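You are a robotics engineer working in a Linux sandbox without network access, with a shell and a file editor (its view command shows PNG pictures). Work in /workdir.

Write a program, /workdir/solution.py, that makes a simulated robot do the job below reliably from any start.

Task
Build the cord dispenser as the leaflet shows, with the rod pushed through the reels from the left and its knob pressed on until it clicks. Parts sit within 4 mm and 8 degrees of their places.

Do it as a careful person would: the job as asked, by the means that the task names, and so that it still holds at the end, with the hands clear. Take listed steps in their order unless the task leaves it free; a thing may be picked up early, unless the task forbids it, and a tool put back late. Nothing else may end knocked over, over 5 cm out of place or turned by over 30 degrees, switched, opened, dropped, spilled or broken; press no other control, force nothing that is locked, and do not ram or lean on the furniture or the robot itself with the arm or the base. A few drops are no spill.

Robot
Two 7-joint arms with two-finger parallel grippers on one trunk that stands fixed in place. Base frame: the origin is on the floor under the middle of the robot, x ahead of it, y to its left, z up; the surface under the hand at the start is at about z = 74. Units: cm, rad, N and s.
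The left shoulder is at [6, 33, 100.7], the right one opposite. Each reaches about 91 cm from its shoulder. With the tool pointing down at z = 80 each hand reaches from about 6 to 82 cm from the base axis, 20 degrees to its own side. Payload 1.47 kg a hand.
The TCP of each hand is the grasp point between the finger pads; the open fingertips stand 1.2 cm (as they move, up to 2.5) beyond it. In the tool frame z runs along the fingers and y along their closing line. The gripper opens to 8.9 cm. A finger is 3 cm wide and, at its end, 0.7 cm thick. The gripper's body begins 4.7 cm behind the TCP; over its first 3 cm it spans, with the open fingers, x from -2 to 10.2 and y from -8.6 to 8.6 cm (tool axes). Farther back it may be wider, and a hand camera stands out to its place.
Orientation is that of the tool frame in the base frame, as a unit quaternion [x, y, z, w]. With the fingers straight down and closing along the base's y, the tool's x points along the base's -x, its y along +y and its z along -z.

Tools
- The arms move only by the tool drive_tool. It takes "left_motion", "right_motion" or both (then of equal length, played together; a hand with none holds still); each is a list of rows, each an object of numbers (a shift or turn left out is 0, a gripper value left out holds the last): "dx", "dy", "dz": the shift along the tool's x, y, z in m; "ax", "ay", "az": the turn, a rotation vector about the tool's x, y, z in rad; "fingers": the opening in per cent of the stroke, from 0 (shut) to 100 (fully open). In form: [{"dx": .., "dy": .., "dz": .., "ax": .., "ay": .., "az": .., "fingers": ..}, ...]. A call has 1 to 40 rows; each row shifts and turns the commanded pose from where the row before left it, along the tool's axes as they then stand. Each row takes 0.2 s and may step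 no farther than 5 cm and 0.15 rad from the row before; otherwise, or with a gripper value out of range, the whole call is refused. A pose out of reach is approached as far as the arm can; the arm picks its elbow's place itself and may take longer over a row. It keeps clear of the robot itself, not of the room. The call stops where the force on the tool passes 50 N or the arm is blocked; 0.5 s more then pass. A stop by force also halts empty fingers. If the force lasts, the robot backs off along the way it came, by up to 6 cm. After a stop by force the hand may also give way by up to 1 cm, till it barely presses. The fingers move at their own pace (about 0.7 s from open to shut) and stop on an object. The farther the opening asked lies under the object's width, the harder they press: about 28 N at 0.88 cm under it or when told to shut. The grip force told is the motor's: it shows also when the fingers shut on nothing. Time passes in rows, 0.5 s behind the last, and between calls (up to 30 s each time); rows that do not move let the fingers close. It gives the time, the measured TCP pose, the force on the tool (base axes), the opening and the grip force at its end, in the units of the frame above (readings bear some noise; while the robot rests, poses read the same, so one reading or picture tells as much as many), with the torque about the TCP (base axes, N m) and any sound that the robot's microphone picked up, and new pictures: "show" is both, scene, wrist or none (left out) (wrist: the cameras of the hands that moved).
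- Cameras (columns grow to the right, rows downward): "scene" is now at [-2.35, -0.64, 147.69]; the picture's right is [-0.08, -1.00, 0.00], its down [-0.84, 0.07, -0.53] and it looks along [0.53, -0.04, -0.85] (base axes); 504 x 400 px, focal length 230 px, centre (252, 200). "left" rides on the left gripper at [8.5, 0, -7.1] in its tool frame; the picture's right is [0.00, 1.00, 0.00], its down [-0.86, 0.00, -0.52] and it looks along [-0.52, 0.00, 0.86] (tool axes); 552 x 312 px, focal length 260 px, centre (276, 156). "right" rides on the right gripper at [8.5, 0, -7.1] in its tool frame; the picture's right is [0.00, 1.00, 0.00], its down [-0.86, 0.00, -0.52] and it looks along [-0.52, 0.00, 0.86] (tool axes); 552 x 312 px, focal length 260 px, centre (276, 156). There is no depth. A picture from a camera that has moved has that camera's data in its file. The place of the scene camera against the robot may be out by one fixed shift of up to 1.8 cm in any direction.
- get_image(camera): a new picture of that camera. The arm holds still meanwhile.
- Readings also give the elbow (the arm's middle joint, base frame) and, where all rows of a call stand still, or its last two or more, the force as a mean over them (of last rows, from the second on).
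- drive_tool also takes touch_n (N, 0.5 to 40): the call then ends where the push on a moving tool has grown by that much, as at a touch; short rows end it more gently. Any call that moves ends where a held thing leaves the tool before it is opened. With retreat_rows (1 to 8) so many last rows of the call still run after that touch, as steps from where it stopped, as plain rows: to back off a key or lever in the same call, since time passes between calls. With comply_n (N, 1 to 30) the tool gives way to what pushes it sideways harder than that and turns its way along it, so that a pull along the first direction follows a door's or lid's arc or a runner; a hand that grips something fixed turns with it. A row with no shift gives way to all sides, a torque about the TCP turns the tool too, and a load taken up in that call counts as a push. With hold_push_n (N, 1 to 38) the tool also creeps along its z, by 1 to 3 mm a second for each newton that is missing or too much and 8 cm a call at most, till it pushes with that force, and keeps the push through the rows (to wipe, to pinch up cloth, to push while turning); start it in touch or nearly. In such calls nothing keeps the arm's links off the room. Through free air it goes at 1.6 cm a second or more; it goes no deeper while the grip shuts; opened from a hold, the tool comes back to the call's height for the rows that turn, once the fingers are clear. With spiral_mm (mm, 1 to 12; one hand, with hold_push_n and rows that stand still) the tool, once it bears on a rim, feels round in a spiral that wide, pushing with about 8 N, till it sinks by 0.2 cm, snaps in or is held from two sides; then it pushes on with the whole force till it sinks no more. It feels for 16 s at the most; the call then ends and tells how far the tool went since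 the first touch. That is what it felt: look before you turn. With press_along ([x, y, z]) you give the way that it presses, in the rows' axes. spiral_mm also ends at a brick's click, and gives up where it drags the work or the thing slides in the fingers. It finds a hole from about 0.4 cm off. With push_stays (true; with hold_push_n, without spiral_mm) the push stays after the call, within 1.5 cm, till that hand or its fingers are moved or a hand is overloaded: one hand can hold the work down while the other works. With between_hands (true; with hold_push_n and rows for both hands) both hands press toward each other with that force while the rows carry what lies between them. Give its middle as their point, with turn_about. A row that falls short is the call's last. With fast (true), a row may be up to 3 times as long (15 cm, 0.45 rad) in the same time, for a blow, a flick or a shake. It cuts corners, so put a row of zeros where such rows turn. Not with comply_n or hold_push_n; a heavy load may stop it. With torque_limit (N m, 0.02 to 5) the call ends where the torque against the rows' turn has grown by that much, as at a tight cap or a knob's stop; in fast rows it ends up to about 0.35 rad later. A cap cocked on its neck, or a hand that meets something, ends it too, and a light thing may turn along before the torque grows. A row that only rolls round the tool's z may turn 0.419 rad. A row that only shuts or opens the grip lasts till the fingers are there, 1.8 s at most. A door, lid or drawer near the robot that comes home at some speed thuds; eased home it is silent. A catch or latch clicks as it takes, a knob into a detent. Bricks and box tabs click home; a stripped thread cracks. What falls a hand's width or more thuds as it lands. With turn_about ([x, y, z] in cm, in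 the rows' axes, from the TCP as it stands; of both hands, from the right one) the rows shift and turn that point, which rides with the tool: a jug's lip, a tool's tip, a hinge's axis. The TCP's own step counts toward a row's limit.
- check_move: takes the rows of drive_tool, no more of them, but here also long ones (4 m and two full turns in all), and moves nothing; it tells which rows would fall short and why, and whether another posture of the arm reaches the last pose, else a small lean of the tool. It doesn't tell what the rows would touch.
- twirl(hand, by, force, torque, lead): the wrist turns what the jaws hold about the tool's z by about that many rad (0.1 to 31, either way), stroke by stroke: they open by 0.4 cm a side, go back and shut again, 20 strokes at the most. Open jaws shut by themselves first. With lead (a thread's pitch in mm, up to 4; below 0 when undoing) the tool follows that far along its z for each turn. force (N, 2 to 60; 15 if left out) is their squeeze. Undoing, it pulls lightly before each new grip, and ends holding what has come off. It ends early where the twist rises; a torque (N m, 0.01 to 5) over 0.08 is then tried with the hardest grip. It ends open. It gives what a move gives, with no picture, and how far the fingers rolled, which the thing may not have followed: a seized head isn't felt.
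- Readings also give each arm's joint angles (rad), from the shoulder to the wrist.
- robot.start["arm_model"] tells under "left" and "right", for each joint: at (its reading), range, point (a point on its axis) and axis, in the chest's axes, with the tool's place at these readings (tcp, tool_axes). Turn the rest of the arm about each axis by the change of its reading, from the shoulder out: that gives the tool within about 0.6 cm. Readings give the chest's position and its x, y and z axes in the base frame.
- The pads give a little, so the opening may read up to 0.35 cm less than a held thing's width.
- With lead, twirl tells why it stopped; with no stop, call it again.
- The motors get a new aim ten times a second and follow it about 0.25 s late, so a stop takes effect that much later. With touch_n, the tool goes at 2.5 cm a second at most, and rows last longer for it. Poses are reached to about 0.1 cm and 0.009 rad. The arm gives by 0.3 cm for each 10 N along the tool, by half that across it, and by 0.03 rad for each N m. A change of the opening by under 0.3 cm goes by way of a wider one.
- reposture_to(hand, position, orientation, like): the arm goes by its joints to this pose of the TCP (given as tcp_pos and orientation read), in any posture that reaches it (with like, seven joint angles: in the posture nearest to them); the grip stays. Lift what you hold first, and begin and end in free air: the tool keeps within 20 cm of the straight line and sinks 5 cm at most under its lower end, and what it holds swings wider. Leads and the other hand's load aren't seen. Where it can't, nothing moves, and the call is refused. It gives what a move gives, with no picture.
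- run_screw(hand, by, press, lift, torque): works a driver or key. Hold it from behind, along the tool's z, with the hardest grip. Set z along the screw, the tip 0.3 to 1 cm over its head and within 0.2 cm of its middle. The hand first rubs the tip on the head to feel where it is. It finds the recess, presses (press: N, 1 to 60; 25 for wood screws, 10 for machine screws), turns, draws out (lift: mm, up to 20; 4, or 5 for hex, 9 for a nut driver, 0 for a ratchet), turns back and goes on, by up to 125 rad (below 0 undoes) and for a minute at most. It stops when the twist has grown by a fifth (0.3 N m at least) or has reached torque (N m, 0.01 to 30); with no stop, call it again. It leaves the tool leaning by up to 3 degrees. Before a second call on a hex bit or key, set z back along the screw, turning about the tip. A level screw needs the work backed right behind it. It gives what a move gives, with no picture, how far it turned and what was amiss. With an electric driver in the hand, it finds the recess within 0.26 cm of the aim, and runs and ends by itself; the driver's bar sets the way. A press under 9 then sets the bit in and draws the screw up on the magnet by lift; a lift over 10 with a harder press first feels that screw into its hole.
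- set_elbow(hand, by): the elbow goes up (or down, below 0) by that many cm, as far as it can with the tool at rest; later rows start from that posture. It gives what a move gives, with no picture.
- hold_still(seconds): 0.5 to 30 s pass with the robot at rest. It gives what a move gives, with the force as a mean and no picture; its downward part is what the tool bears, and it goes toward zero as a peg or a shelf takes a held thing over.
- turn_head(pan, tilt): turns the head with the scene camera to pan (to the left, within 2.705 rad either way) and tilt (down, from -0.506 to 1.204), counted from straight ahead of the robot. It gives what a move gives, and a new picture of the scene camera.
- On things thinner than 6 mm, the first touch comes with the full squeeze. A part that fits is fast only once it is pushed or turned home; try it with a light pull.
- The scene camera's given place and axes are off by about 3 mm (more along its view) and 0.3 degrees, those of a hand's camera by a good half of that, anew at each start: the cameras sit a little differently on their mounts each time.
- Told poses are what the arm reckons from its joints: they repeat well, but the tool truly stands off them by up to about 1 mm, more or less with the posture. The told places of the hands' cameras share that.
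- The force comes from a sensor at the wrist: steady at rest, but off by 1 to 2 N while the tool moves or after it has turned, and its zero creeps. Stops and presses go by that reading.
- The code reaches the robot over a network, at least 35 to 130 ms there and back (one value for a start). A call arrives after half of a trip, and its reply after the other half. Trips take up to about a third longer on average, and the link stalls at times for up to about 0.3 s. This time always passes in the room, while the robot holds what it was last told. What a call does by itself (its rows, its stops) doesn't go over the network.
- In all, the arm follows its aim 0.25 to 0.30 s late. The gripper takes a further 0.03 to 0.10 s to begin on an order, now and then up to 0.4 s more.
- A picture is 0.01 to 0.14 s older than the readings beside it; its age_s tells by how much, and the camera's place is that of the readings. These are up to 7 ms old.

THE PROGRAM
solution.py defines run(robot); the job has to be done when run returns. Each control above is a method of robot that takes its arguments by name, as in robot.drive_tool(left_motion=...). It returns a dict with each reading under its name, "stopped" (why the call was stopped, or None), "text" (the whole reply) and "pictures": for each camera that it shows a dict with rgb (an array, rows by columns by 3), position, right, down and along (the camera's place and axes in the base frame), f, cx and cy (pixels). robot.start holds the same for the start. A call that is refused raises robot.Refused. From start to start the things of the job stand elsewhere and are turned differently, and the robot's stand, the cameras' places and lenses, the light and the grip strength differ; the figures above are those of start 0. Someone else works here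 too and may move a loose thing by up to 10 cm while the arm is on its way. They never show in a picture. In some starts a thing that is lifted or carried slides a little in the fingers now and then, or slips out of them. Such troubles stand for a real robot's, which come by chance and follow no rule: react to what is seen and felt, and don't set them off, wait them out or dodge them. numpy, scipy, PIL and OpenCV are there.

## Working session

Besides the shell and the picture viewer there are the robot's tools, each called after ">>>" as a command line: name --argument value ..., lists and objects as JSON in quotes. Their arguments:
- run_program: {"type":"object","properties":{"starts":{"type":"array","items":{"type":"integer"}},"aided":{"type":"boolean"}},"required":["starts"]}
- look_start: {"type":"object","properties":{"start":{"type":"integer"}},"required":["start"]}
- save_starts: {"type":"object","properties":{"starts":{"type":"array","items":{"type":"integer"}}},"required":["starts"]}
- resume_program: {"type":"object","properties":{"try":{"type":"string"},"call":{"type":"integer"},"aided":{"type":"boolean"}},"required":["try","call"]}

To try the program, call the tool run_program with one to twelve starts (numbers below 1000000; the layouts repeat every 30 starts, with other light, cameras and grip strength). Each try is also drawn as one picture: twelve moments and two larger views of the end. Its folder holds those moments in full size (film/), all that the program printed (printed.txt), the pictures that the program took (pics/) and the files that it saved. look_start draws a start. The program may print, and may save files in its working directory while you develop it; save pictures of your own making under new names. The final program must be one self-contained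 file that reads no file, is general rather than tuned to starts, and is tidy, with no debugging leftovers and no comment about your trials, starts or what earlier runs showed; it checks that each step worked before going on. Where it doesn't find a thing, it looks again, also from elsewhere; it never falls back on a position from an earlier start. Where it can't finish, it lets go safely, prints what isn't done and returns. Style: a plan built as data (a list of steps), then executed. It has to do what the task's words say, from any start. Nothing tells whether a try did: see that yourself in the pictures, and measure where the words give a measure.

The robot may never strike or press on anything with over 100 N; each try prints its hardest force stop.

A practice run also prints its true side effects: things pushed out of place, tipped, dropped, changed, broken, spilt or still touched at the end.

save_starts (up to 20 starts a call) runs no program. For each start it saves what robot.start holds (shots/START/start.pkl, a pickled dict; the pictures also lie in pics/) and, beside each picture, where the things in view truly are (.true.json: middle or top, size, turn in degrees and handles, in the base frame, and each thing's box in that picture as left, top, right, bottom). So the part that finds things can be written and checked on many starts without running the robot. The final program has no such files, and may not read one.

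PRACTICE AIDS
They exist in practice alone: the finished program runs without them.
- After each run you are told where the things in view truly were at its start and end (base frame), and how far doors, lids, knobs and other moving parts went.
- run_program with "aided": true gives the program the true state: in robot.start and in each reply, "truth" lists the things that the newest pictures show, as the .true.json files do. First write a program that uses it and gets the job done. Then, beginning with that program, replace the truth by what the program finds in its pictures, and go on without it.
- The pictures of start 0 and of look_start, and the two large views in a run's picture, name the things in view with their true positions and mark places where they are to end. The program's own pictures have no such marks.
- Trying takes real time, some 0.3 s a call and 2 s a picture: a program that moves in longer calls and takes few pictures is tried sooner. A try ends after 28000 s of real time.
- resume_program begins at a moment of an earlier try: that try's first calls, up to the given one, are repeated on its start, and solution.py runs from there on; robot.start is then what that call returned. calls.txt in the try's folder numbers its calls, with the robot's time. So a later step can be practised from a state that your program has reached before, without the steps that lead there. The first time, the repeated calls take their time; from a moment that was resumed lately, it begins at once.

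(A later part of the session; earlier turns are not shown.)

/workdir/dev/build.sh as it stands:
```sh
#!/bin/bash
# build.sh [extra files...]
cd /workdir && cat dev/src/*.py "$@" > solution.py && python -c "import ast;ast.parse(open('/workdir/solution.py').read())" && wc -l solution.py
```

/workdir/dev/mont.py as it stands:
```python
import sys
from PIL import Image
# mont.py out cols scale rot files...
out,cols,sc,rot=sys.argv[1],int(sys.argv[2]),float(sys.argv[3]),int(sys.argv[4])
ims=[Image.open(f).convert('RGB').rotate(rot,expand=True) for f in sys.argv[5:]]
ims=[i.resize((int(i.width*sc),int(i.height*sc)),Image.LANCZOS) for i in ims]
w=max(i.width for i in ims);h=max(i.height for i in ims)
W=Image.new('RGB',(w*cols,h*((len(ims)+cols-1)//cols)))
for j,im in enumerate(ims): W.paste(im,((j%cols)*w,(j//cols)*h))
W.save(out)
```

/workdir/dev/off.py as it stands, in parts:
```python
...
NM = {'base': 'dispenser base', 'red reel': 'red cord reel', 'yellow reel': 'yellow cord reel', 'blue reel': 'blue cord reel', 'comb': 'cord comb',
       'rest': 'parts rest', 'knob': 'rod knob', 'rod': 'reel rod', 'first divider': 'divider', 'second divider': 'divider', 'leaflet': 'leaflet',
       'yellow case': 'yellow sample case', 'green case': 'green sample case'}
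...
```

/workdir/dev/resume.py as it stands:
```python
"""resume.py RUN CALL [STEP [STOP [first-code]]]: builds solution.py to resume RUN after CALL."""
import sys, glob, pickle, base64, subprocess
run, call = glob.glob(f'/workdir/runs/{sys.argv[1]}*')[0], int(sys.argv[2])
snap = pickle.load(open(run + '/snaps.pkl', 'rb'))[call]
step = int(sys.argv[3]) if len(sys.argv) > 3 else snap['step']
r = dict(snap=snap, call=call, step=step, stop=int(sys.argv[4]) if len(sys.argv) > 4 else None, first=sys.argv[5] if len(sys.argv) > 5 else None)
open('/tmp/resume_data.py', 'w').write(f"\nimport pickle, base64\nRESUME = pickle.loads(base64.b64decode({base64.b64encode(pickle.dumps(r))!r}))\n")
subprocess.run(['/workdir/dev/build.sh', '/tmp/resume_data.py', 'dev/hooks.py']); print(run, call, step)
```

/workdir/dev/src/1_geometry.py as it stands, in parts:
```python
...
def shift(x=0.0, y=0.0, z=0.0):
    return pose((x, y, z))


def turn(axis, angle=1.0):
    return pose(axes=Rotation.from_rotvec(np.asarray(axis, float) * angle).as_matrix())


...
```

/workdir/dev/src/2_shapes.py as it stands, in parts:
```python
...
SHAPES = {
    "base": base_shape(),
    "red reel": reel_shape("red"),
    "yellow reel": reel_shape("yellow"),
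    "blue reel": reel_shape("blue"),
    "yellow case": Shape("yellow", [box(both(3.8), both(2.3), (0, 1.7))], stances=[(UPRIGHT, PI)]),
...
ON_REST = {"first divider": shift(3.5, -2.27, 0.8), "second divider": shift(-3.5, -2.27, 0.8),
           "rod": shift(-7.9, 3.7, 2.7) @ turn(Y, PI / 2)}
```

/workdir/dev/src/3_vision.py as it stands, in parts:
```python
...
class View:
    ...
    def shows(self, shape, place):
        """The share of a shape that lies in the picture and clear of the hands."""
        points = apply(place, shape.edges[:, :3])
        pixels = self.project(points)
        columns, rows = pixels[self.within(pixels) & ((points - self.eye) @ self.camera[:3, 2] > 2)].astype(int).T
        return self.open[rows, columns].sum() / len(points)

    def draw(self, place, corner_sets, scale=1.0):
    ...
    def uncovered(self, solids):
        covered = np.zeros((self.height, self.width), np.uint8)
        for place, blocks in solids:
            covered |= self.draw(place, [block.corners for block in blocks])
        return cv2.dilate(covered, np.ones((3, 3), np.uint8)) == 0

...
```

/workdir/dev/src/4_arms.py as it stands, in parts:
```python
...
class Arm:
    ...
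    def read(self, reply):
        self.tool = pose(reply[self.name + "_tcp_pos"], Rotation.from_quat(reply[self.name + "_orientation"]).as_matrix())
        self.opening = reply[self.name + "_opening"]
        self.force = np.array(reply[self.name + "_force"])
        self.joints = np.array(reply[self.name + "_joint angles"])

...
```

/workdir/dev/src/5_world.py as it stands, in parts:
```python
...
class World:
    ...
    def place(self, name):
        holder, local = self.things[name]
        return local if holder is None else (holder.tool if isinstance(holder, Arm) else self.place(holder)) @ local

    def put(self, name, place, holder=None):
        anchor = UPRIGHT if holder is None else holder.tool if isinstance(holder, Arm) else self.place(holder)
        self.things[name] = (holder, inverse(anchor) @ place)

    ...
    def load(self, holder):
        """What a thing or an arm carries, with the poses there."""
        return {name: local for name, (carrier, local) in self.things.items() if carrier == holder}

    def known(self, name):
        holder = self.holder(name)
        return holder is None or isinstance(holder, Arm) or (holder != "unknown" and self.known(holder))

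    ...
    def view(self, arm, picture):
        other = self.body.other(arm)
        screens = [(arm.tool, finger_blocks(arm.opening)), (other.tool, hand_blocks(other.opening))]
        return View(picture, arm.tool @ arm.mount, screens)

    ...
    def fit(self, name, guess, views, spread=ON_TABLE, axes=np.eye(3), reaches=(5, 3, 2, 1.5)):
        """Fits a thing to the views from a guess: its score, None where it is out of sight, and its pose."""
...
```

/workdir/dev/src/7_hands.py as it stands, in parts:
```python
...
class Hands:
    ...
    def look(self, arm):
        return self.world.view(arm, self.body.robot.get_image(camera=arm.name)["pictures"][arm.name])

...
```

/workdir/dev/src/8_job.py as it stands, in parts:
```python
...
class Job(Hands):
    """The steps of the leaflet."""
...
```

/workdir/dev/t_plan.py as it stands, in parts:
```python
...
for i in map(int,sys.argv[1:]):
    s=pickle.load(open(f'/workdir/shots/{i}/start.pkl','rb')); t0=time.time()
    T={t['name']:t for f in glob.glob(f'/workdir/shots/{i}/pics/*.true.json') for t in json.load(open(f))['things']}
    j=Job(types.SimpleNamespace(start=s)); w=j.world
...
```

>>> resume_program --try "017_start2" --call 145 --aided true

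```text
start 2: the program ran to its end; ended at 484 s after 101 calls; force stops 1, the hardest at 54 N; side effects: none; picture: runs/018_start2/film.png
truly, at the start (base frame, cm): dispenser base middle [57.0, 4.6, 77.1], turned 25.0 degrees; divider middle [45.2, 28.8, 76.6], turned -117.0 degrees; divider middle [42.0, 22.5, 76.6], turned -117.0 degrees; red cord reel middle [44.3, -25.6, 75.5], turned -117.0 degrees; yellow cord reel middle [68.6, -18.3, 75.5], turned -126.0 degrees; blue cord reel middle [46.4, -8.9, 75.5], turned 81.0 degrees; reel rod middle [49.4, 23.9, 76.7], turned -27.0 degrees; cord comb middle [59.6, -14.9, 75.5], turned -70.0 degrees; rod knob middle [61.9, -33.4, 75.1], turned -180.0 degrees; parts rest middle [45.6, 24.6, 75.4], turned -117.0 degrees; yellow sample case middle [55.0, -37.5, 74.8], turned -6.0 degrees; brown mailer left inner wall middle [53.7, -48.6, 74.1], turned to 0.0 degrees (shut 90.0, open 0.0)
truly, at the end (base frame, cm): dispenser base middle [56.9, 4.7, 77.1], turned -91.0 degrees; divider middle [58.2, 6.8, 77.4], turned -91.0 degrees; divider middle [58.1, 2.5, 77.4], turned -91.0 degrees; red cord reel middle [58.1, 8.7, 78.7], turned 179.0 degrees; yellow cord reel middle [58.1, 4.5, 78.7], turned -1.0 degrees; blue cord reel middle [58.0, 0.4, 78.7], turned -1.0 degrees; reel rod middle [58.1, 4.9, 78.9], turned -1.0 degrees; cord comb middle [59.6, -14.9, 75.5], turned -70.0 degrees; rod knob middle [58.0, -3.5, 78.9], turned 179.0 degrees; parts rest middle [45.5, 24.7, 75.4], turned -118.0 degrees; leaflet middle [87.6, 6.8, 87.3], turned -97.0 degrees; yellow sample case middle [55.0, -37.5, 74.8], turned -6.0 degrees; green sample case middle [67.0, -44.5, 74.8], turned 5.0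 degrees
truly, parts that move: brown mailer left inner wall turns from 90 (shut) to 0 (open) degrees: 0 at the start, 0 to 0 on the way, 0 at the end; brown mailer left wall top turns from 90 (shut) to 0 (open) degrees: 0 at the start, 0 to 0 on the way, 0 at the end; brown mailer left outer wall turns from 90 (shut) to 0 (open) degrees: -0 at the start, -0 to -0 on the way, -0 at the end; brown mailer left front ear turns from 90 (shut) to 0 (open) degrees: -0 at the start, -0 to -0 on the way, -0 at the end; brown mailer left back ear turns from 90 (shut) to 0 (open) degrees: 0 at the start, 0 to 0 on the way, 0 at the end
knob clicked on: the knob is not seen in its place
knob clicked on: there is no way to take hold of the knob
knob clicked on: there is no way to take hold of the knob
knob clicked on: there is no way to take hold of the knob
Not done: knob clicked on
calls 246 views 38 real 307 cpu 27
```

```bash
cd /workdir && grep -v "^  view\|^>" runs/018_start2/dev.log | cut -c1-230 | sed 's/ q3=.* q7=[-0-9.]*//' | awk '/^#/ && !/touch/ {next} {print}' | head -120
```

```text
=== step 7 rod started from the left (after call 145)
  way left->left cpu 0.0
    fit base 0.76 moved [ 0.03 -0.24  0.03] rot [-0.05 -0.07  0.53] err[ 0.1  -0.17  0.1 ]
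    search green case 0.74 at [ 68.6  -46.24  74.01] err[ 1.6  -1.74  0.06]
    fit comb None moved [-0.11 -0.14 -0.  ] rot [0.01 0.   0.25] err[ 0.03 -0.16 -0.  ]
    search knob 0.52 at [ 34.64 -23.75  74.  ] err[-27.26   9.66  -0.  ]
    fit rod 0.68 moved [ 0.06  0.08 -0.  ] rot [ 0.01 -0.   -0.21] err[ 0.02  0.   -0.01]
#151 t324.3 drive l n13 {'touch_n': 5} p[50.01 25.13 78.1 ] F[-0.1  0.1  0.3] o3.2 g0.1   
    fit rod 0.76 moved [-0.08 -0.03 -0.06] rot [-0.13  0.07  0.37] err[-0.02 -0.04 -0.05]
    fit base 0.73 moved [ 0.03 -0.14 -0.06] rot [-0.09 -0.02  0.  ] err[ 0.13 -0.3   0.02]
    fit base 0.65 moved [0.06 0.4  0.09] rot [ 0.04  0.03 -0.34] err[0.19 0.09 0.11]
    held2 rod [0.87] first 0.87 n1 moved [-0.05 -0.01  0.12] nominal+ [-0.05 -0.01  0.12] rot [ 0.  -0.1  0. ] err[-0.03 -0.09 -0.05]
    offset rod [-17.2   -0.07   5.06] rot [-0.23  0.15  0.  ]
#163 t347.3 drive l n12 {'touch_n': 5} p[57.98 23.03 80.32] F[ 0.  -0.1 -0.1] o0.95 g19.9   
#164 t348.6 drive l n3 {'touch_n': 5} p[58.04 22.1  80.33] F[-0.2  0.  -0.5] o0.95 g19.7   
    fit base 0.66 moved [0.05 0.41 0.05] rot [ 0.04  0.03 -0.33] err[0.19 0.1  0.12]
    held2 rod [0.61] first 0.61 n1 moved [-0.02 -0.   -0.07] nominal+ [-0.07 -0.01  0.05] rot [ 0.   -0.5   0.01] err[ 0.03 -0.02  0.  ]
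    offset rod [-15.77  -0.18  -0.07] rot [-0.2  -0.3   0.33]
#167 t350.2 drive l n2 {'touch_n': 5} p[58.17 22.5  80.43] F[-0.1 -0.3 -0.2] o0.95 g20.3   
    fit base 0.66 moved [-0.02 -0.01  0.05] rot [ 0.03  0.02 -0.03] err[0.17 0.09 0.13]
    held2 rod [0.59] first 0.59 n1 moved [ 0.02 -0.    0.03] nominal+ [-0.05 -0.01  0.08] rot [ 0.01 -0.11  0.02] err[ 0.04  0.   -0.04]
    offset rod [-16.21  -0.01   0.08] rot [-0.13  0.55 -0.05]
#171 t353.9 drive l n8 {'touch_n': 10} p[58.13 19.82 80.43] F[-0.6  0.3 -2. ] o0.95 g20.2  {} 
    fit base 0.64 moved [0.01 0.   0.05] rot [ 0.02  0.03 -0.03] err[0.18 0.09 0.12]
    held2 rod [0.7] first 0.70 n1 moved [-0.01  0.01 -0.04] nominal+ [-0.06 -0.    0.04] rot [-0.   -0.54 -0.01] err[ 0.01 -0.08  0.01]
    offset rod [-13.53  -0.05   0.05] rot [-0.16 -0.14 -0.16]
#174 t358.3 drive l n15 {'touch_n': 10} p[58.16 14.31 80.44] F[-0.1  0.3 -1.1] o0.95 g20.4  {} 
    fit base 0.79 moved [-0.03 -0.29 -0.01] rot [-0.04 -0.12 -0.29] err[ 0.05 -0.2   0.06]
    fit base 0.64 moved [0.08 0.3  0.06] rot [ 0.03  0.02 -0.1 ] err[0.12 0.1  0.12]
    held2 rod [0.72] first 0.72 n1 moved [-0.02 -0.02  0.16] nominal+ [-0.07 -0.02  0.2 ] rot [ 0.03 -0.13  0.13] err[ 0.02 -0.15 -0.12]
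    offset rod [-8.25 -0.06  0.  ] rot [-0.21  0.06  0.08]
=== step 8 rod pushed through (after call 178)
    fit base 0.61 moved [ 0.01  0.02 -0.02] rot [-0.01  0.04  0.59] err[ 0.05 -0.17  0.05]
    fit base 0.64 moved [0.08 0.26 0.05] rot [ 0.03  0.03 -0.61] err[0.13 0.09 0.11]
    fit rod 0.64 moved [-0.01 -0.03  0.09] rot [ 1.68 -0.01 -0.35] err[-0.04 -0.08 -0.23]
    offset rod [-8.19  0.07  0.12] rot [-0.17  1.76 -0.85]
#183 t368.0 drive l n11 {'touch_n': 5} p[58.11 21.6  80.61] F[0.  0.  0.1] o4.44 g0.0   
    fit base 0.66 moved [0.07 0.27 0.05] rot [ 0.02  0.03 -0.66] err[0.13 0.09 0.12]
    held2 rod [0.55] first 0.55 n91 moved [0.04 0.02 0.15] nominal+ [0.04 0.02 0.15] rot [ 0.    1.44 -0.11] err[-0.08 -0.01 -0.27]
    offset rod [-8.   -0.24  0.16] rot [-0.01  3.09 -0.02]
#187 t375.7 drive l n12 {'touch_n': 10} p[58.24 17.24 80.32] F[-1.5  0.8  0. ] o2.12 g19.8  {} 
    fit base 0.66 moved [0.01 0.   0.05] rot [0.04 0.02 0.01] err[0.14 0.09 0.12]
    held2 rod [0.69] first 0.69 n91 moved [ 0.11 -0.04 -0.13] nominal+ [ 0.15 -0.02  0.02] rot [0.   1.33 0.08] err[0.01 0.06 0.08]
    offset rod [-3.68 -0.09  0.06] rot [ 0.02  0.19 -0.24]
#190 t381.2 drive l n7 {'touch_n': 10} p[58.24 15.09 80.29] F[-2.3  1.1  1.7] o2.12 g19.9  {} 
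    fit base 0.65 moved [ 0.02 -0.01  0.05] rot [-0.    0.01 -0.19] err[0.16 0.09 0.12]
    fit base 0.84 moved [-0.1  -0.24 -0.06] rot [-0.14 -0.19 -0.01] err[ 0.05 -0.15  0.06]
    held2 rod [0.82] first 0.82 n1 moved [0.06 0.05 0.03] nominal+ [0.21 0.03 0.05] rot [0.01 1.11 0.64] err[0.09 0.17 0.05]
    offset rod [-1.6  -0.   -0.02] rot [-0.14 -0.19 -0.44]
#193 t383.5 drive l n5 {'touch_n': 10} p[58.18 13.54 80.29] F[ 0.   1.2 -0.3] o2.12 g20.4  {} 
    fit base 0.82 moved [-0.11 -0.25 -0.04] rot [-0.01 -0.2  -0.22] err[ 0.04 -0.16  0.03]
    fit base 0.65 moved [0.13 0.22 0.08] rot [0.04 0.03 0.25] err[0.17 0.06 0.12]
    held2 rod [0.43] first 0.00 n91 moved [ 0.75 -0.03  0.97] nominal+ [ 0.96 -0.    1.03] rot [-0.01  2.08 -0.39] err[ 0.02  0.85 -0.97]
    offset rod [-1.03 -0.11 -0.81] rot [-0.18  0.95  0.97]
    fit base 0.62 moved [0.02 0.09 0.01] rot [-0.02  0.01  0.41] err[ 0.06 -0.07  0.08]
    fit base 0.62 moved [0.09 0.14 0.04] rot [ 0.03  0.03 -0.18] err[0.16 0.07 0.12]
    fit rod 0.76 moved [ 0.02 -0.02 -0.13] rot [-0.12  0.    0.15] err[ 0.05 -0.1  -0.11]
    offset rod [ 0.02  0.02 -0.13] rot [ 0.   -0.12  0.15]
=== step 9 knob clicked on (after call 199)
  way right->right cpu 0.2
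    fit yellow case 0.34 moved [ 0.46  0.47 -0.04] rot [0.01 0.01 4.28] err[ 0.03 -0.32  0.01]
    fit yellow case 0.29 moved [ 0.06  0.49 -0.03] rot [ 0.03 -0.02  5.98] err[ 0.32 -0.3   0.02]
    fit yellow case 0.5 moved [-0.02 -0.67 -0.04] rot [-0.05 -0.08 -0.7 ] err[ 0.24 -0.06  0.01]
    fit yellow case 0.45 moved [-0.36  0.72  0.  ] rot [-0.02  0.04 -1.35] err[ 0.61 -0.07  0.05]
    fit green case 0.23 moved [-0.05  0.25 -0.  ] rot [-0.01 -0.01 -0.51] err[ 1.55 -1.49  0.05]
    fit green case 0.12 moved [ 0.49 -0.61 -0.01] rot [0.03 0.   2.28] err[ 1.39 -3.04  0.04]
    fit green case 0.22 moved [ 0.33  0.41 -0.  ] rot [-0.04  0.02  2.09] err[ 1.22 -1.33  0.05]
    fit green case 0.23 moved [ 0.46 -0.23  0.02] rot [-0.02 -0.    4.58] err[ 1.35 -1.26  0.07]
    fit green case 0.13 moved [ 0.06 -0.53  0.03] rot [-0.05  0.   -1.97] err[ 1.66 -2.97  0.08]
    fit green case 0.24 moved [-0.06  0.25 -0.  ] rot [-0.01 -0.03 -0.14] err[ 1.54 -1.49  0.05]
    fit green case 0.23 moved [-0.05 -0.45 -0.  ] rot [-0.01 -0.02 -0.35] err[ 1.54 -1.48  0.05]
    fit green case 0.06 moved [ 0.07 -0.54 -0.02] rot [0.07 0.01 1.7 ] err[ 2.37 -2.97  0.03]
    fit green case 0.11 moved [-0.06  0.53 -0.01] rot [-0.03  0.01  3.25] err[ 2.23 -1.2   0.04]
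    fit green case 0.11 moved [-0.06 -0.16 -0.01] rot [-0.03  0.01  3.33] err[ 2.24 -1.2   0.04]
    search green case 0.42 at [ 67.24 -44.53  73.95] err[ 0.24 -0.03 -0.  ]
    fit knob 0.86 moved [ 0.02 -0.   -0.09] rot [-0.    0.01 -0.  ] err[-0.05 -0.07 -0.09]
#205 t405.7 drive r n14 {'touch_n': 5} p[ 62.03 -33.24  76.98] F[ 0.2 -0.1  0. ] o4.35 g0.0   
    fit knob 0.85 moved [-0.12 -0.11  0.02] rot [-0.04  0.05 -0.  ] err[-0.17 -0.18 -0.08]
    fit base 0.56 moved [-0.01  0.16 -0.  ] rot [ 0.   -0.02 -0.11] err[0.05 0.09 0.07]
    fit base 0.21 moved [ 0.37  0.18 -0.03] rot [-0.01  0.02 -2.98] err[-0.27 -0.59  0.04]
    fit base 0.41 moved [ 0.54  0.22 -0.02] rot [ 0.04 -0.09 -1.45] err[-0.1   0.14  0.06]
    fit base 0.44 moved [ 0.66 -0.15 -0.01] rot [-0.11 -0.04 -0.51] err[0.02 0.48 0.06]
    fit base 0.37 moved [ 0.02  0.43 -0.05] rot [-0.01 -0.03 -0.06] err[ 0.08 -0.34  0.03]
    fit base 0.57 moved [-0.01  0.17 -0.  ] rot [ 0.   -0.03 -0.11] err[0.05 0.09 0.07]
    fit base 0.57 moved [-0.01 -0.54  0.  ] rot [ 0.03 -0.01 -0.12] err[0.05 0.09 0.08]
    fit base 0.21 moved [-0.43  0.21 -0.01] rot [-0.02  0.02  1.98] err[ 0.33 -0.56  0.07]
    fit base 0.53 moved [-0.63  0.2  -0.03] rot [ 0.06 -0.05  0.37] err[0.13 0.13 0.04]
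    fit base 0.34 moved [-0.57  0.32  0.04] rot [-0.08 -0.    0.91] err[0.19 0.96 0.11]
    fit base 0.72 moved [ 0.07 -0.05  0.07] rot [ 0.01 -0.02  0.01] err[0.13 0.04 0.14]
    held2 knob [0.83] first 0.75 n91 moved [-0.16 -0.   -0.07] nominal+ [-0.16 -0.   -0.07] rot [ 0.09  1.15 -0.05] err[ 0.01  0.   -0.23]
    offset knob [4.28 0.02 4.9 ] rot [-0.13  1.38  0.31]
#218 t437.7 drive r n11 {'touch_n': 5} p[57.98 -9.4  79.33] F[-0.2  0.   0. ] o2.19 g19.7   
#219 t439.2 drive r n4 {'touch_n': 5} p[58.03 -8.01 79.36] F[ 0.  -0.1 -0.2] o2.19 g19.3   
    fit base 0.59 moved [-0.01 -0.04 -0.01] rot [-0.02 -0.02  0.03] err[0.05 0.06 0.07]
    fit base 0.72 moved [ 0.09 -0.02  0.07] rot [ 0.01 -0.01 -0.02] err[0.13 0.04 0.14]
    held2 knob [0.76] first 0.76 n91 moved [ 0.12 -0.01 -0.1 ] nominal+ [-0.04 -0.01 -0.17] rot [ 0.19  2.   -0.09] err[ 0.05 -0.06  0.  ]
    offset knob [2.61 0.06 0.22] rot [-0.04  0.73 -0.07]
#222 t443.3 drive r n2 {'touch_n': 5} p[58.02 -8.01 79.17] F[ 0.  -0.1 -0.1] o2.19 g20.4   
    fit base 0.56 moved [-0.01  0.   -0.01] rot [-0.01 -0.02  0.01] err[0.03 0.06 0.06]
    fit base 0.19 moved [-0.04  0.16  0.  ] rot [-0.06 -0.02 -0.34] err[-0.69 -0.48  0.08]
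    fit base 0.24 moved [-0.12  0.01 -0.  ] rot [0.04 0.01 0.01] err[-0.77  0.06  0.07]
    fit base 0.29 moved [0.09 0.19 0.01] rot [-0.09  0.03  1.98] err[-0.57  0.96  0.08]
    fit base 0.38 moved [ 0.02  0.21 -0.07] rot [ 0.01 -0.04  0.18] err[ 0.06 -0.44  0.  ]
    fit base 0.56 moved [-0.01  0.   -0.01] rot [-0.   -0.02  0.01] err[0.03 0.06 0.07]
    fit base 0.41 moved [-0.02  0.04  0.01] rot [-0.07 -0.02 -0.01] err[0.03 0.8  0.09]
    fit base 0.21 moved [-0.2   0.17 -0.  ] rot [-0.04 -0.02 -0.09] err[ 0.55 -0.47  0.07]
    fit base 0.29 moved [-0.19 -0.01  0.  ] rot [ 0.03 -0.03 -0.02] err[0.55 0.05 0.08]
    fit base 0.32 moved [-0.48  0.22 -0.01] rot [-0.05  0.02  2.16] err[0.27 0.98 0.07]
    fit base 0.72 moved [ 0.1  -0.02  0.07] rot [ 0.02 -0.01 -0.03] err[0.13 0.04 0.14]
    held2 knob [0.78] first 0.78 n1 moved [ 0.   -0.01  0.  ] nominal+ [-0.04 -0.02 -0.17] rot [ 0.21  1.85 -0.1 ] err[ 0.03 -0.06 -0.  ]
    offset knob [2.61 0.05 0.  ] rot [ 0.05  0.11 -0.03]
#229 t462.7 drive l n11 {'touch_n': 5} p[58.2  16.27 80.12] F[ 0.  -0.1  0. ] o0.0 g16.5   
#230 t464.2 drive l n4 {'touch_n': 10} p[58.25 15.26 80.16] F[-0.2  0.3  0.2] o0.0 g16.0  {} 
    fit base 0.56 moved [ 0.03  0.02 -0.05] rot [-0.01 -0.12 -0.01] err[0.06 0.08 0.03]
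    fit base 0.18 moved [-0.01  0.17  0.  ] rot [-0.04 -0.01 -0.52] err[-0.68 -0.47  0.08]
    fit base 0.25 moved [-0.09 -0.01  0.01] rot [ 0.02 -0.02 -0.12] err[-0.76  0.05  0.08]
    fit base 0.27 moved [ 0.04  0.23 -0.01] rot [0.03 0.03 2.53] err[-0.63  0.99  0.07]
    fit base 0.37 moved [ 0.05  0.21 -0.08] rot [0.05 0.01 0.14] err[ 0.09 -0.43 -0.01]
    fit base 0.56 moved [ 0.04  0.02 -0.05] rot [-0.01 -0.12 -0.01] err[0.06 0.08 0.03]
    fit base 0.38 moved [0.02 0.04 0.  ] rot [-0.13 -0.02 -0.09] err[0.05 0.81 0.08]
```

```bash
cd /workdir && grep -v "^>" runs/018_start2/dev.log | sed -n '/^#230/,$p' | grep -v "fit base\|search" | cut -c1-230 | sed 's/ q3=.* q7=[-0-9.]*//' | head -50; python dev/mont.py /tmp/m.jpg 2 0.6 0 runs/018_start2/ov_0{22,29,30,33,34,35,36,37}.jpg
```

```text
#230 t464.2 drive l n4 {'touch_n': 10} p[58.25 15.26 80.16] F[-0.2  0.3  0.2] o0.0 g16.0  {} 
  view 33 right
  view 34 left
    held2 knob [0.77] first 0.77 n1 moved [-0.02  0.01  0.02] nominal+ [-0.05 -0.01 -0.15] rot [-0.03  2.17  0.02] err[ 0.03 -0.05 -0.02]
    offset knob [2.61 0.04 0.02] rot [-0.1   0.39 -0.36]
#233 t466.9 drive r n1 {} p[57.98 -7.37 79.18] F[-0.3 -0.2  0.1] o2.19 g19.9   
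#234 t469.2 drive r n8 {'touch_n': 30} p[58.03 -6.41 79.16] F[0.1 0.1 0. ] o2.19 g19.3  {'right_mean force': [0.16, 0.15, -0.04]} 
#235 t470.9 drive r n5 {'touch_n': 30} p[57.99 -5.95 79.16] F[ 0.2 -0.1  0. ] o2.19 g19.7  {'right_mean force': [0.13, -0.06, 0.01]} 
#236 t472.4 drive r n4 {'touch_n': 30} p[58.01 -5.66 79.15] F[ 0.1 -0.3 -0.3] o2.19 g19.9  {'right_mean force': [-0.01, -0.37, -0.22]} 
#237 t473.9 drive r n4 {'touch_n': 30} p[58.01 -5.46 79.16] F[-0.1 -2.6  0. ] o2.19 g20.4  {'right_mean force': [-0.13, -2.11, -0.05]} 
#238 t475.4 drive r n4 {'touch_n': 30} p[58.09 -5.37 79.16] F[-1.4 -5.7  0.8] o2.19 g19.9  {'right_mean force': [-1.41, -5.58, 0.71]} ['heard: snap']
#239 t477.1 drive r n5 {'touch_n': 30} p[58.19 -5.18 79.17] F[-1.8 -8.7  1.7] o2.19 g19.9  {'right_mean force': [-1.84, -8.69, 1.78]} 
  view 35 right
  view 36 left
    held2 knob [0.7] first 0.67 n91 moved [-0.07  0.02  0.04] nominal+ [-0.13  0.01 -0.11] rot [0.  3.8 0. ] err[ 0.01 -0.02 -0.13]
    offset knob [ 0.    0.05 -0.12] rot [ 0.04  1.43 -0.17]
#242 t480.6 drive r n2 {} p[58.18 -4.99 79.11] F[-0.2 -6.3 -0.4] o3.72 g0.0   
#243 t482.3 drive r n5 {} p[58.04 -4.53 87.23] F[-0.1  0.   0.1] o3.72 g0.0   
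#244 t483.6 drive l n3 {} p[58.21 16.96 88.09] F[-0.1  0.4 -0.5] o0.0 g15.9   
  view 37 right
  view 38 left
    fit knob 0.43 moved [-0.02 -0.03 -0.15] rot [ 6.95 -0.25  0.93] err[ 0.    0.05 -0.3 ]
< check_seated TROUBLE the knob is not seen in its place
=== step 9 knob clicked on (after call 246)
< choose_way TROUBLE there is no way to take hold of the knob
< fetch TROUBLE there is no way to take hold of the knob
=== step 9 knob clicked on (after call 246)
< choose_way TROUBLE there is no way to take hold of the knob
< fetch TROUBLE there is no way to take hold of the knob
=== step 9 knob clicked on (after call 246)
< choose_way TROUBLE there is no way to take hold of the knob
< fetch TROUBLE there is no way to take hold of the knob
```

View /tmp/m.jpg

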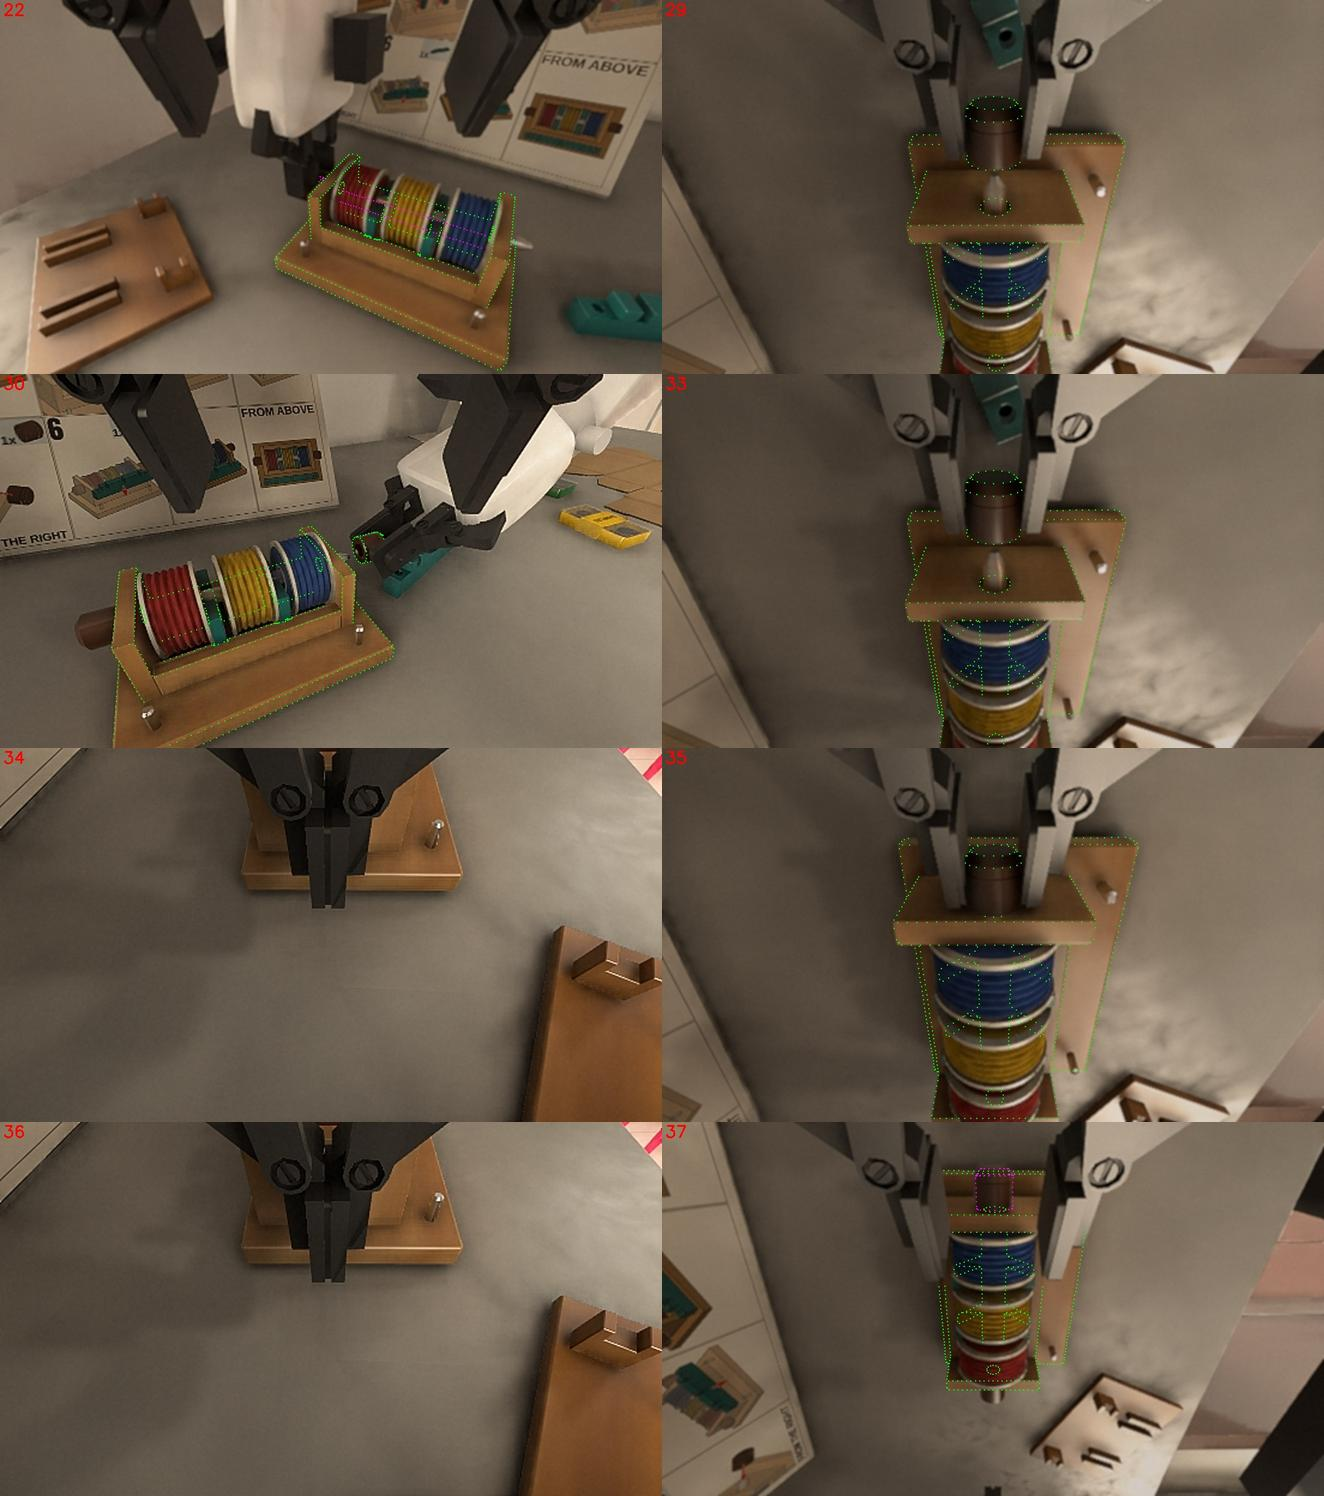

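```bash
cd /workdir && head -3 runs/018_start2/calls.txt | cut -c1-200; tail -2 runs/018_start2/calls.txt | cut -c1-200; python - <<'E'
import pickle
for c,o,r in pickle.load(open('runs/018_start2/calls.pkl','rb')):
    if 'snap' in r['text']: print({k:v for k,v in r.items() if k not in('truth','text') and 'left' not in k})
E
python dev/resume.py 018_start2 246 10 12 'self.world.things["knob"] = ("base", PARTS["knob"].seat)'
```

```text
1 3.3 s drive_tool
2 4.4 s drive_tool
3 7.2 s drive_tool
245 483.8 s get_image
246 483.9 s get_image
{'stopped': None, 'time_s': 475.4, 'right_tcp_pos': [58.09, -5.37, 79.16], 'right_orientation': [0.607, 0.602, 0.368, -0.366], 'right_force': [-1.4, -5.7, 0.8], 'right_mean force': [-1.41, -5.58, 0.71], 'right_ft_torque': [0.05, 0.01, 0.08], 'right_opening': 2.19, 'right_grasp_force': 19.9, 'right_joint angles': [0.127, 0.686, 0.059, 1.869, 1.407, 1.047, -2.47], 'right_elbow': [28.41, -29.79, 120.09], "right joints allow a turn about the tool's z of": [5.411, -0.524], 'chest position': [0.0, -0.03, 100.7], 'chest axes': [[1.0, 0.0, 0.0001], [0.0, 1.0, 0.0001], [-0.0001, -0.0001, 1.0]], 'head pan, tilt': [0.079, 0.929], 'heard': 'snap', 'stops so far': '2, the hardest at 54 N'}
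1611 solution.py
/workdir/runs/018_start2 246 10
```

>>> resume_program --try "018_start2" --call 246 --aided true

```text
start 2: the program ran to its end; ended at 533 s after 29 calls; force stops 0; side effects: none; picture: runs/019_start2/film.png
truly, at the start (base frame, cm): dispenser base middle [57.0, 4.6, 77.1], turned 25.0 degrees; divider middle [45.2, 28.8, 76.6], turned -117.0 degrees; divider middle [42.0, 22.5, 76.6], turned -117.0 degrees; red cord reel middle [44.3, -25.6, 75.5], turned -117.0 degrees; yellow cord reel middle [68.6, -18.3, 75.5], turned -126.0 degrees; blue cord reel middle [46.4, -8.9, 75.5], turned 81.0 degrees; reel rod middle [49.4, 23.9, 76.7], turned -27.0 degrees; cord comb middle [59.6, -14.9, 75.5], turned -70.0 degrees; rod knob middle [61.9, -33.4, 75.1], turned -180.0 degrees; parts rest middle [45.6, 24.6, 75.4], turned -117.0 degrees; yellow sample case middle [55.0, -37.5, 74.8], turned -6.0 degrees; brown mailer left inner wall middle [53.7, -48.6, 74.1], turned to 0.0 degrees (shut 90.0, open 0.0)
truly, at the end (base frame, cm): dispenser base middle [56.9, 4.7, 77.1], turned -91.0 degrees; divider middle [58.2, 6.8, 77.4], turned -91.0 degrees; divider middle [58.1, 2.5, 77.4], turned -91.0 degrees; red cord reel middle [58.1, 8.7, 78.7], turned 179.0 degrees; yellow cord reel middle [58.1, 4.5, 78.7], turned -1.0 degrees; blue cord reel middle [58.0, 0.4, 78.7], turned -1.0 degrees; reel rod middle [58.1, 4.9, 78.9], turned -1.0 degrees; cord comb middle [52.7, 4.7, 77.1], turned -91.0 degrees; rod knob middle [58.0, -3.5, 78.9], turned 179.0 degrees; parts rest middle [45.5, 24.7, 75.4], turned -118.0 degrees; yellow sample case middle [55.0, -37.5, 74.8], turned -6.0 degrees; brown mailer left inner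 wall middle [53.7, -48.6, 74.1], turned to 0.0 degrees (shut 90.0, open 0.0); brown mailer left front ear middle [45.3, -56.6, 74.1], turned to -0.0 degrees (shut 90.0, open 0.0); brown mailer left outer wall middle [53.7, -55.5, 74.1], turned to -0.0 degrees (shut 90.0, open 0.0); green sample case middle [67.0, -44.5, 74.8], turned 5.0 degrees; brown mailer left back ear middle [62.1, -56.6, 74.1], turned to 0.0 degrees (shut 90.0, open 0.0)
truly, parts that move: brown mailer left inner wall turns from 90 (shut) to 0 (open) degrees: 0 at the start, 0 to 0 on the way, 0 at the end; brown mailer left wall top turns from 90 (shut) to 0 (open) degrees: 0 at the start, 0 to 0 on the way, 0 at the end; brown mailer left back ear turns from 90 (shut) to 0 (open) degrees: 0 at the start, 0 to 0 on the way, 0 at the end; brown mailer left outer wall turns from 90 (shut) to 0 (open) degrees: -0 at the start, -0 to -0 on the way, -0 at the end; brown mailer left front ear turns from 90 (shut) to 0 (open) degrees: -0 at the start, -0 to -0 on the way, -0 at the end
calls 275 views 8 real 63 cpu 2
```

```bash
cd /workdir && cat > dev/show.sh <<'E'
#!/bin/bash
# show.sh RUN [from-regex] [lines]: the dev log without routine lines
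f=$(ls -d /workdir/runs/$1*|head -1)/dev.log
sed -n "/${2:-===}/,\$p" $f | grep -v "^  view\|^> \(fetch\|choose\|watch\|let_go\|line_up\|check_seated\)\|case\|fit rest\|fit base" | sed 's/ q3=.* q7=[-0-9.]*//; s/drive //; s/  */ /g; s/\[ /[/g; s/ \]/]/g' | awk '/^#/ && !/touch|STOP|heard|hold_|repos/ {next} {print}' | cut -c1-${W:-190} | head -${3:-60}
E
chmod +x dev/show.sh; dev/show.sh 019; python dev/mont.py /tmp/m.jpg 2 0.6 0 runs/019_start2/ov_00{5,6,7,8}.jpg
```

```text
=== step 10 comb on its pins (after call 246)
 way right->right cpu 0.1
> pick comb
#248 t492.0 repos r n0 {} p[59.78 -14.95 86.5] F[1.2 0.9 0.7] o3.81 g0.0 
 fit comb 0.8 moved [-0.04 -0. -0.01] rot [0.05 -0.02 0.17] err[0.09 -0.02 -0.01]
#252 t497.9 r n13 {'touch_n': 5} p[59.71 -14.9 78.5] F[0. 0.1 0.1] o3.81 g0.1 
 fit comb 0.71 moved [-0.01 0.01 -0.02] rot [0.13 0.05 0.08] err[0.08 -0.02 -0.03]
 held2 comb [0.84] first 0.84 n1 moved [0.01 0. 0.03] nominal+ [0.01 0. 0.03] rot [-0.01 0. 0.03] err[0.01 0.05 0.04]
 offset comb [0.02 -0.08 6.93] rot [-0.09 0.03 0.05]
#262 t512.8 r n11 {'touch_n': 5} p[52.82 4.79 82.21] F[0. -0.4 -0.3] o1.6 g20.0 
 held2 comb [0.79] first 0.79 n1 moved [0. 0.03 -0.01] nominal+ [0.01 0.03 0.02] rot [-0.28 -0.01 -0.04] err[-0.01 -0.03 -0.]
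 offset comb [-0.03 0.04 2.26] rot [-0.28 0.18 -0.01]
#266 t516.0 r n11 {'touch_n': 5} p[52.82 4.75 81.5] F[-0.2 -0.2 -0.4] o1.6 g20.3 STOP row 5 (right hand): touch asked; the 
 offset comb [0. 0.04 1.55] rot [-0.28 0.18 -0.01]
#267 t519.2 r n3 {'hold_push_n': 8, 'spiral_mm': 3, 'press_along': [-0.002828758107172722, 1.600428914949213e-05, 0.9999959989277126]} p[52.75 4.74 80.09] F[0. -0.3 0.8] o1.6 g20.1 STOP row 
 offset comb [0.01 0.04 0.14] rot [0.61 0.11 -0.18]
 fit comb 0.85 moved [0.09 0.03 0.12] rot [0.25 -1.41 0.15] err[0.13 0.04 -0.07]
 offset comb [-0.03 0.09 0.12] rot [1.41 0.27 0.14]
=== step 11 hands clear (after call 271)
```

View /tmp/m.jpg

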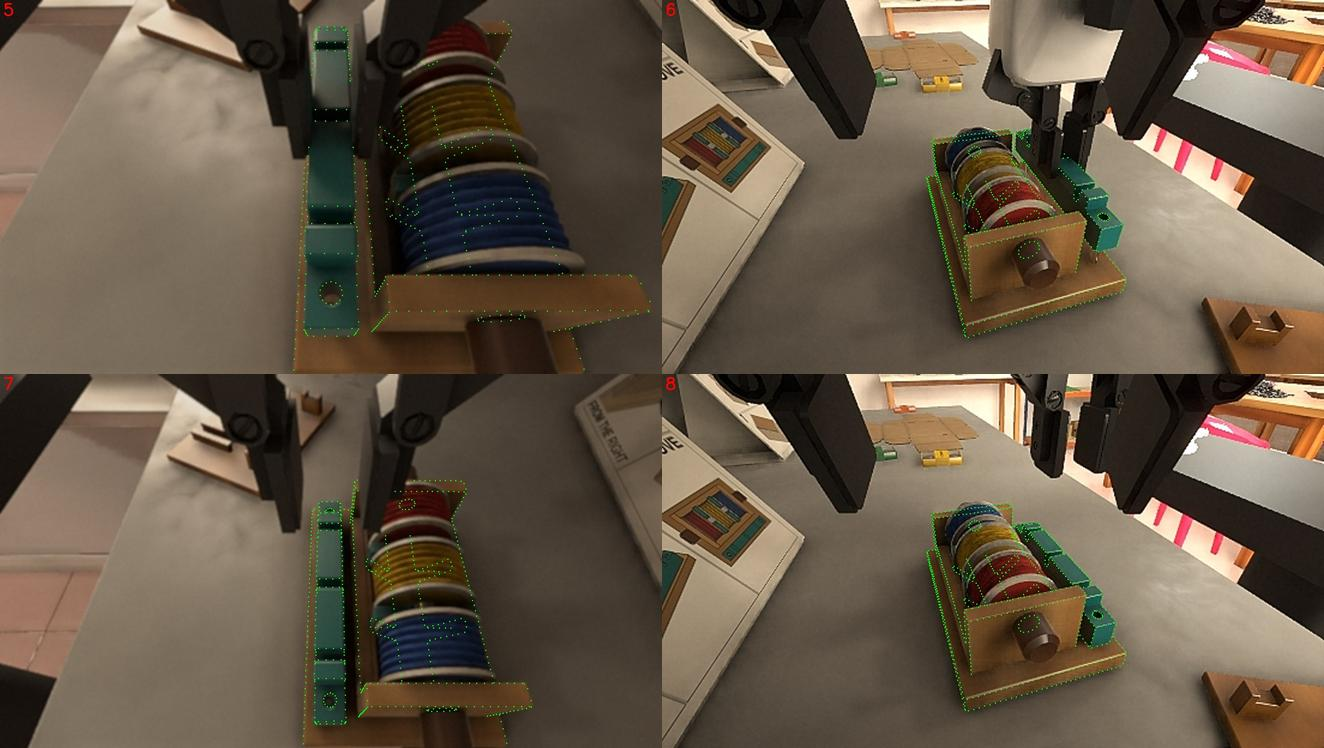

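```bash
cd /workdir
export OMP_NUM_THREADS=1 OPENBLAS_NUM_THREADS=1; cat > /tmp/c.py <<'E'
exec(open('/workdir/dev/off.py').read())
import pickle
rows={k:[] for k in ('knob','base','rest','table')}
def stats(v,name,p,others):
    a=cv2.erode(v.draw(p,SHAPES[name].paint),np.ones((3,3),np.uint8))>0
    a&=v.open&v.uncovered(others)
    if a.sum()<20: return None
    h,s,val=v.hsv[a].T; h=(h+30)%360-30
    return np.r_[np.percentile(h,(10,50,90)),np.percentile(s,(10,50,90))*100,np.percentile(val,(10,50,90))/v.level*100,v.level]
for i in range(0,30):
    s=pickle.load(open(f'/workdir/shots/{i}/start.pkl','rb'))
    T={t['name']:t for f in glob.glob(f'/workdir/shots/{i}/pics/*.true.json') for t in json.load(open(f))['things']}
    j=Job(types.SimpleNamespace(start=s)); w=j.world
    for n in ('knob','base','rest'):
        if NM[n] in T: w.put(n,shift(*T[NM[n]]['centre'][:2],74)@turn(Z,np.radians(T[NM[n]]['yaw']))@SHAPES[n].stances[0][0])
    for a in j.body.arms:
        v=w.view(a,s['pictures'][a.name])
        for n in ('knob','base','rest'):
            if w.known(n) and v.shows(SHAPES[n],w.place(n))>0.8:
                sc,p=w.fit(n,w.place(n),[v]); r=stats(v,n,p,[(w.place(o),SHAPES[o].blocks) for o in ON_REST if n=='rest'])
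                if r is not None and (sc or 0)>0.45: rows[n].append(r)
np.set_printoptions(precision=0)
for k,r in rows.items():
    if r: r=np.array(r); print(k,len(r),'(hue x3, sat x3, val/level x3, level)'); print(np.percentile(r,(0,10,50,90,100),axis=0).round())
E
python /tmp/c.py; python - <<'E'
import pickle
for c,o,r in pickle.load(open('/workdir/runs/019_start2/calls.pkl','rb')):
    if 'spiral_mm' in o: print(r['stopped'], {k:v for k,v in r.items() if 'left' not in k and 'right' not in k and k not in ('text','truth','stopped') and 'chest' not in k})
E
```

```text
knob 38 (hue x3, sat x3, val/level x3, level)
[[  9.  19.  22.   9.  33.  41.  23.  42.  61.  75.]
 [ 15.  20.  23.  16.  35.  46.  35.  54.  70.  87.]
 [ 18.  22.  24.  23.  42.  50.  45.  66.  84. 117.]
 [ 20.  23.  26.  30.  48.  54.  61.  76.  95. 134.]
 [ 20.  23. 132.  39.  51.  60.  74.  84.  99. 164.]]
base 53 (hue x3, sat x3, val/level x3, level)
[[ 23.  29.  30.   9.  39.  51.  35.  60.  82.  72.]
 [ 27.  30.  32.  31.  45.  54.  42.  75. 104.  85.]
 [ 29.  31.  33.  41.  50.  58.  56.  90. 122. 106.]
 [ 30.  33.  35.  45.  54.  67.  83. 124. 161. 132.]
 [ 31.  35.  42.  48.  56.  72.  95. 167. 247. 164.]]
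rest 27 (hue x3, sat x3, val/level x3, level)
[[ 18.  23.  27.  13.  32.  49.  23.  33.  58.  72.]
 [ 25.  27.  29.  30.  44.  54.  29.  44.  71.  86.]
 [ 26.  29.  31.  43.  53.  62.  44.  61.  86. 101.]
 [ 27.  29.  32.  52.  60.  70.  53.  80. 108. 124.]
 [ 28.  30.  32.  55.  63.  77.  64.  86. 158. 132.]]
stopped in row 3 (right hand): it sank and bears again, or is held from two sides; the commanded pose is now the measured one {'time_s': 519.2, 'head pan, tilt': [0.079, 0.929], 'stops so far': '2, the hardest at 54 N'}
```

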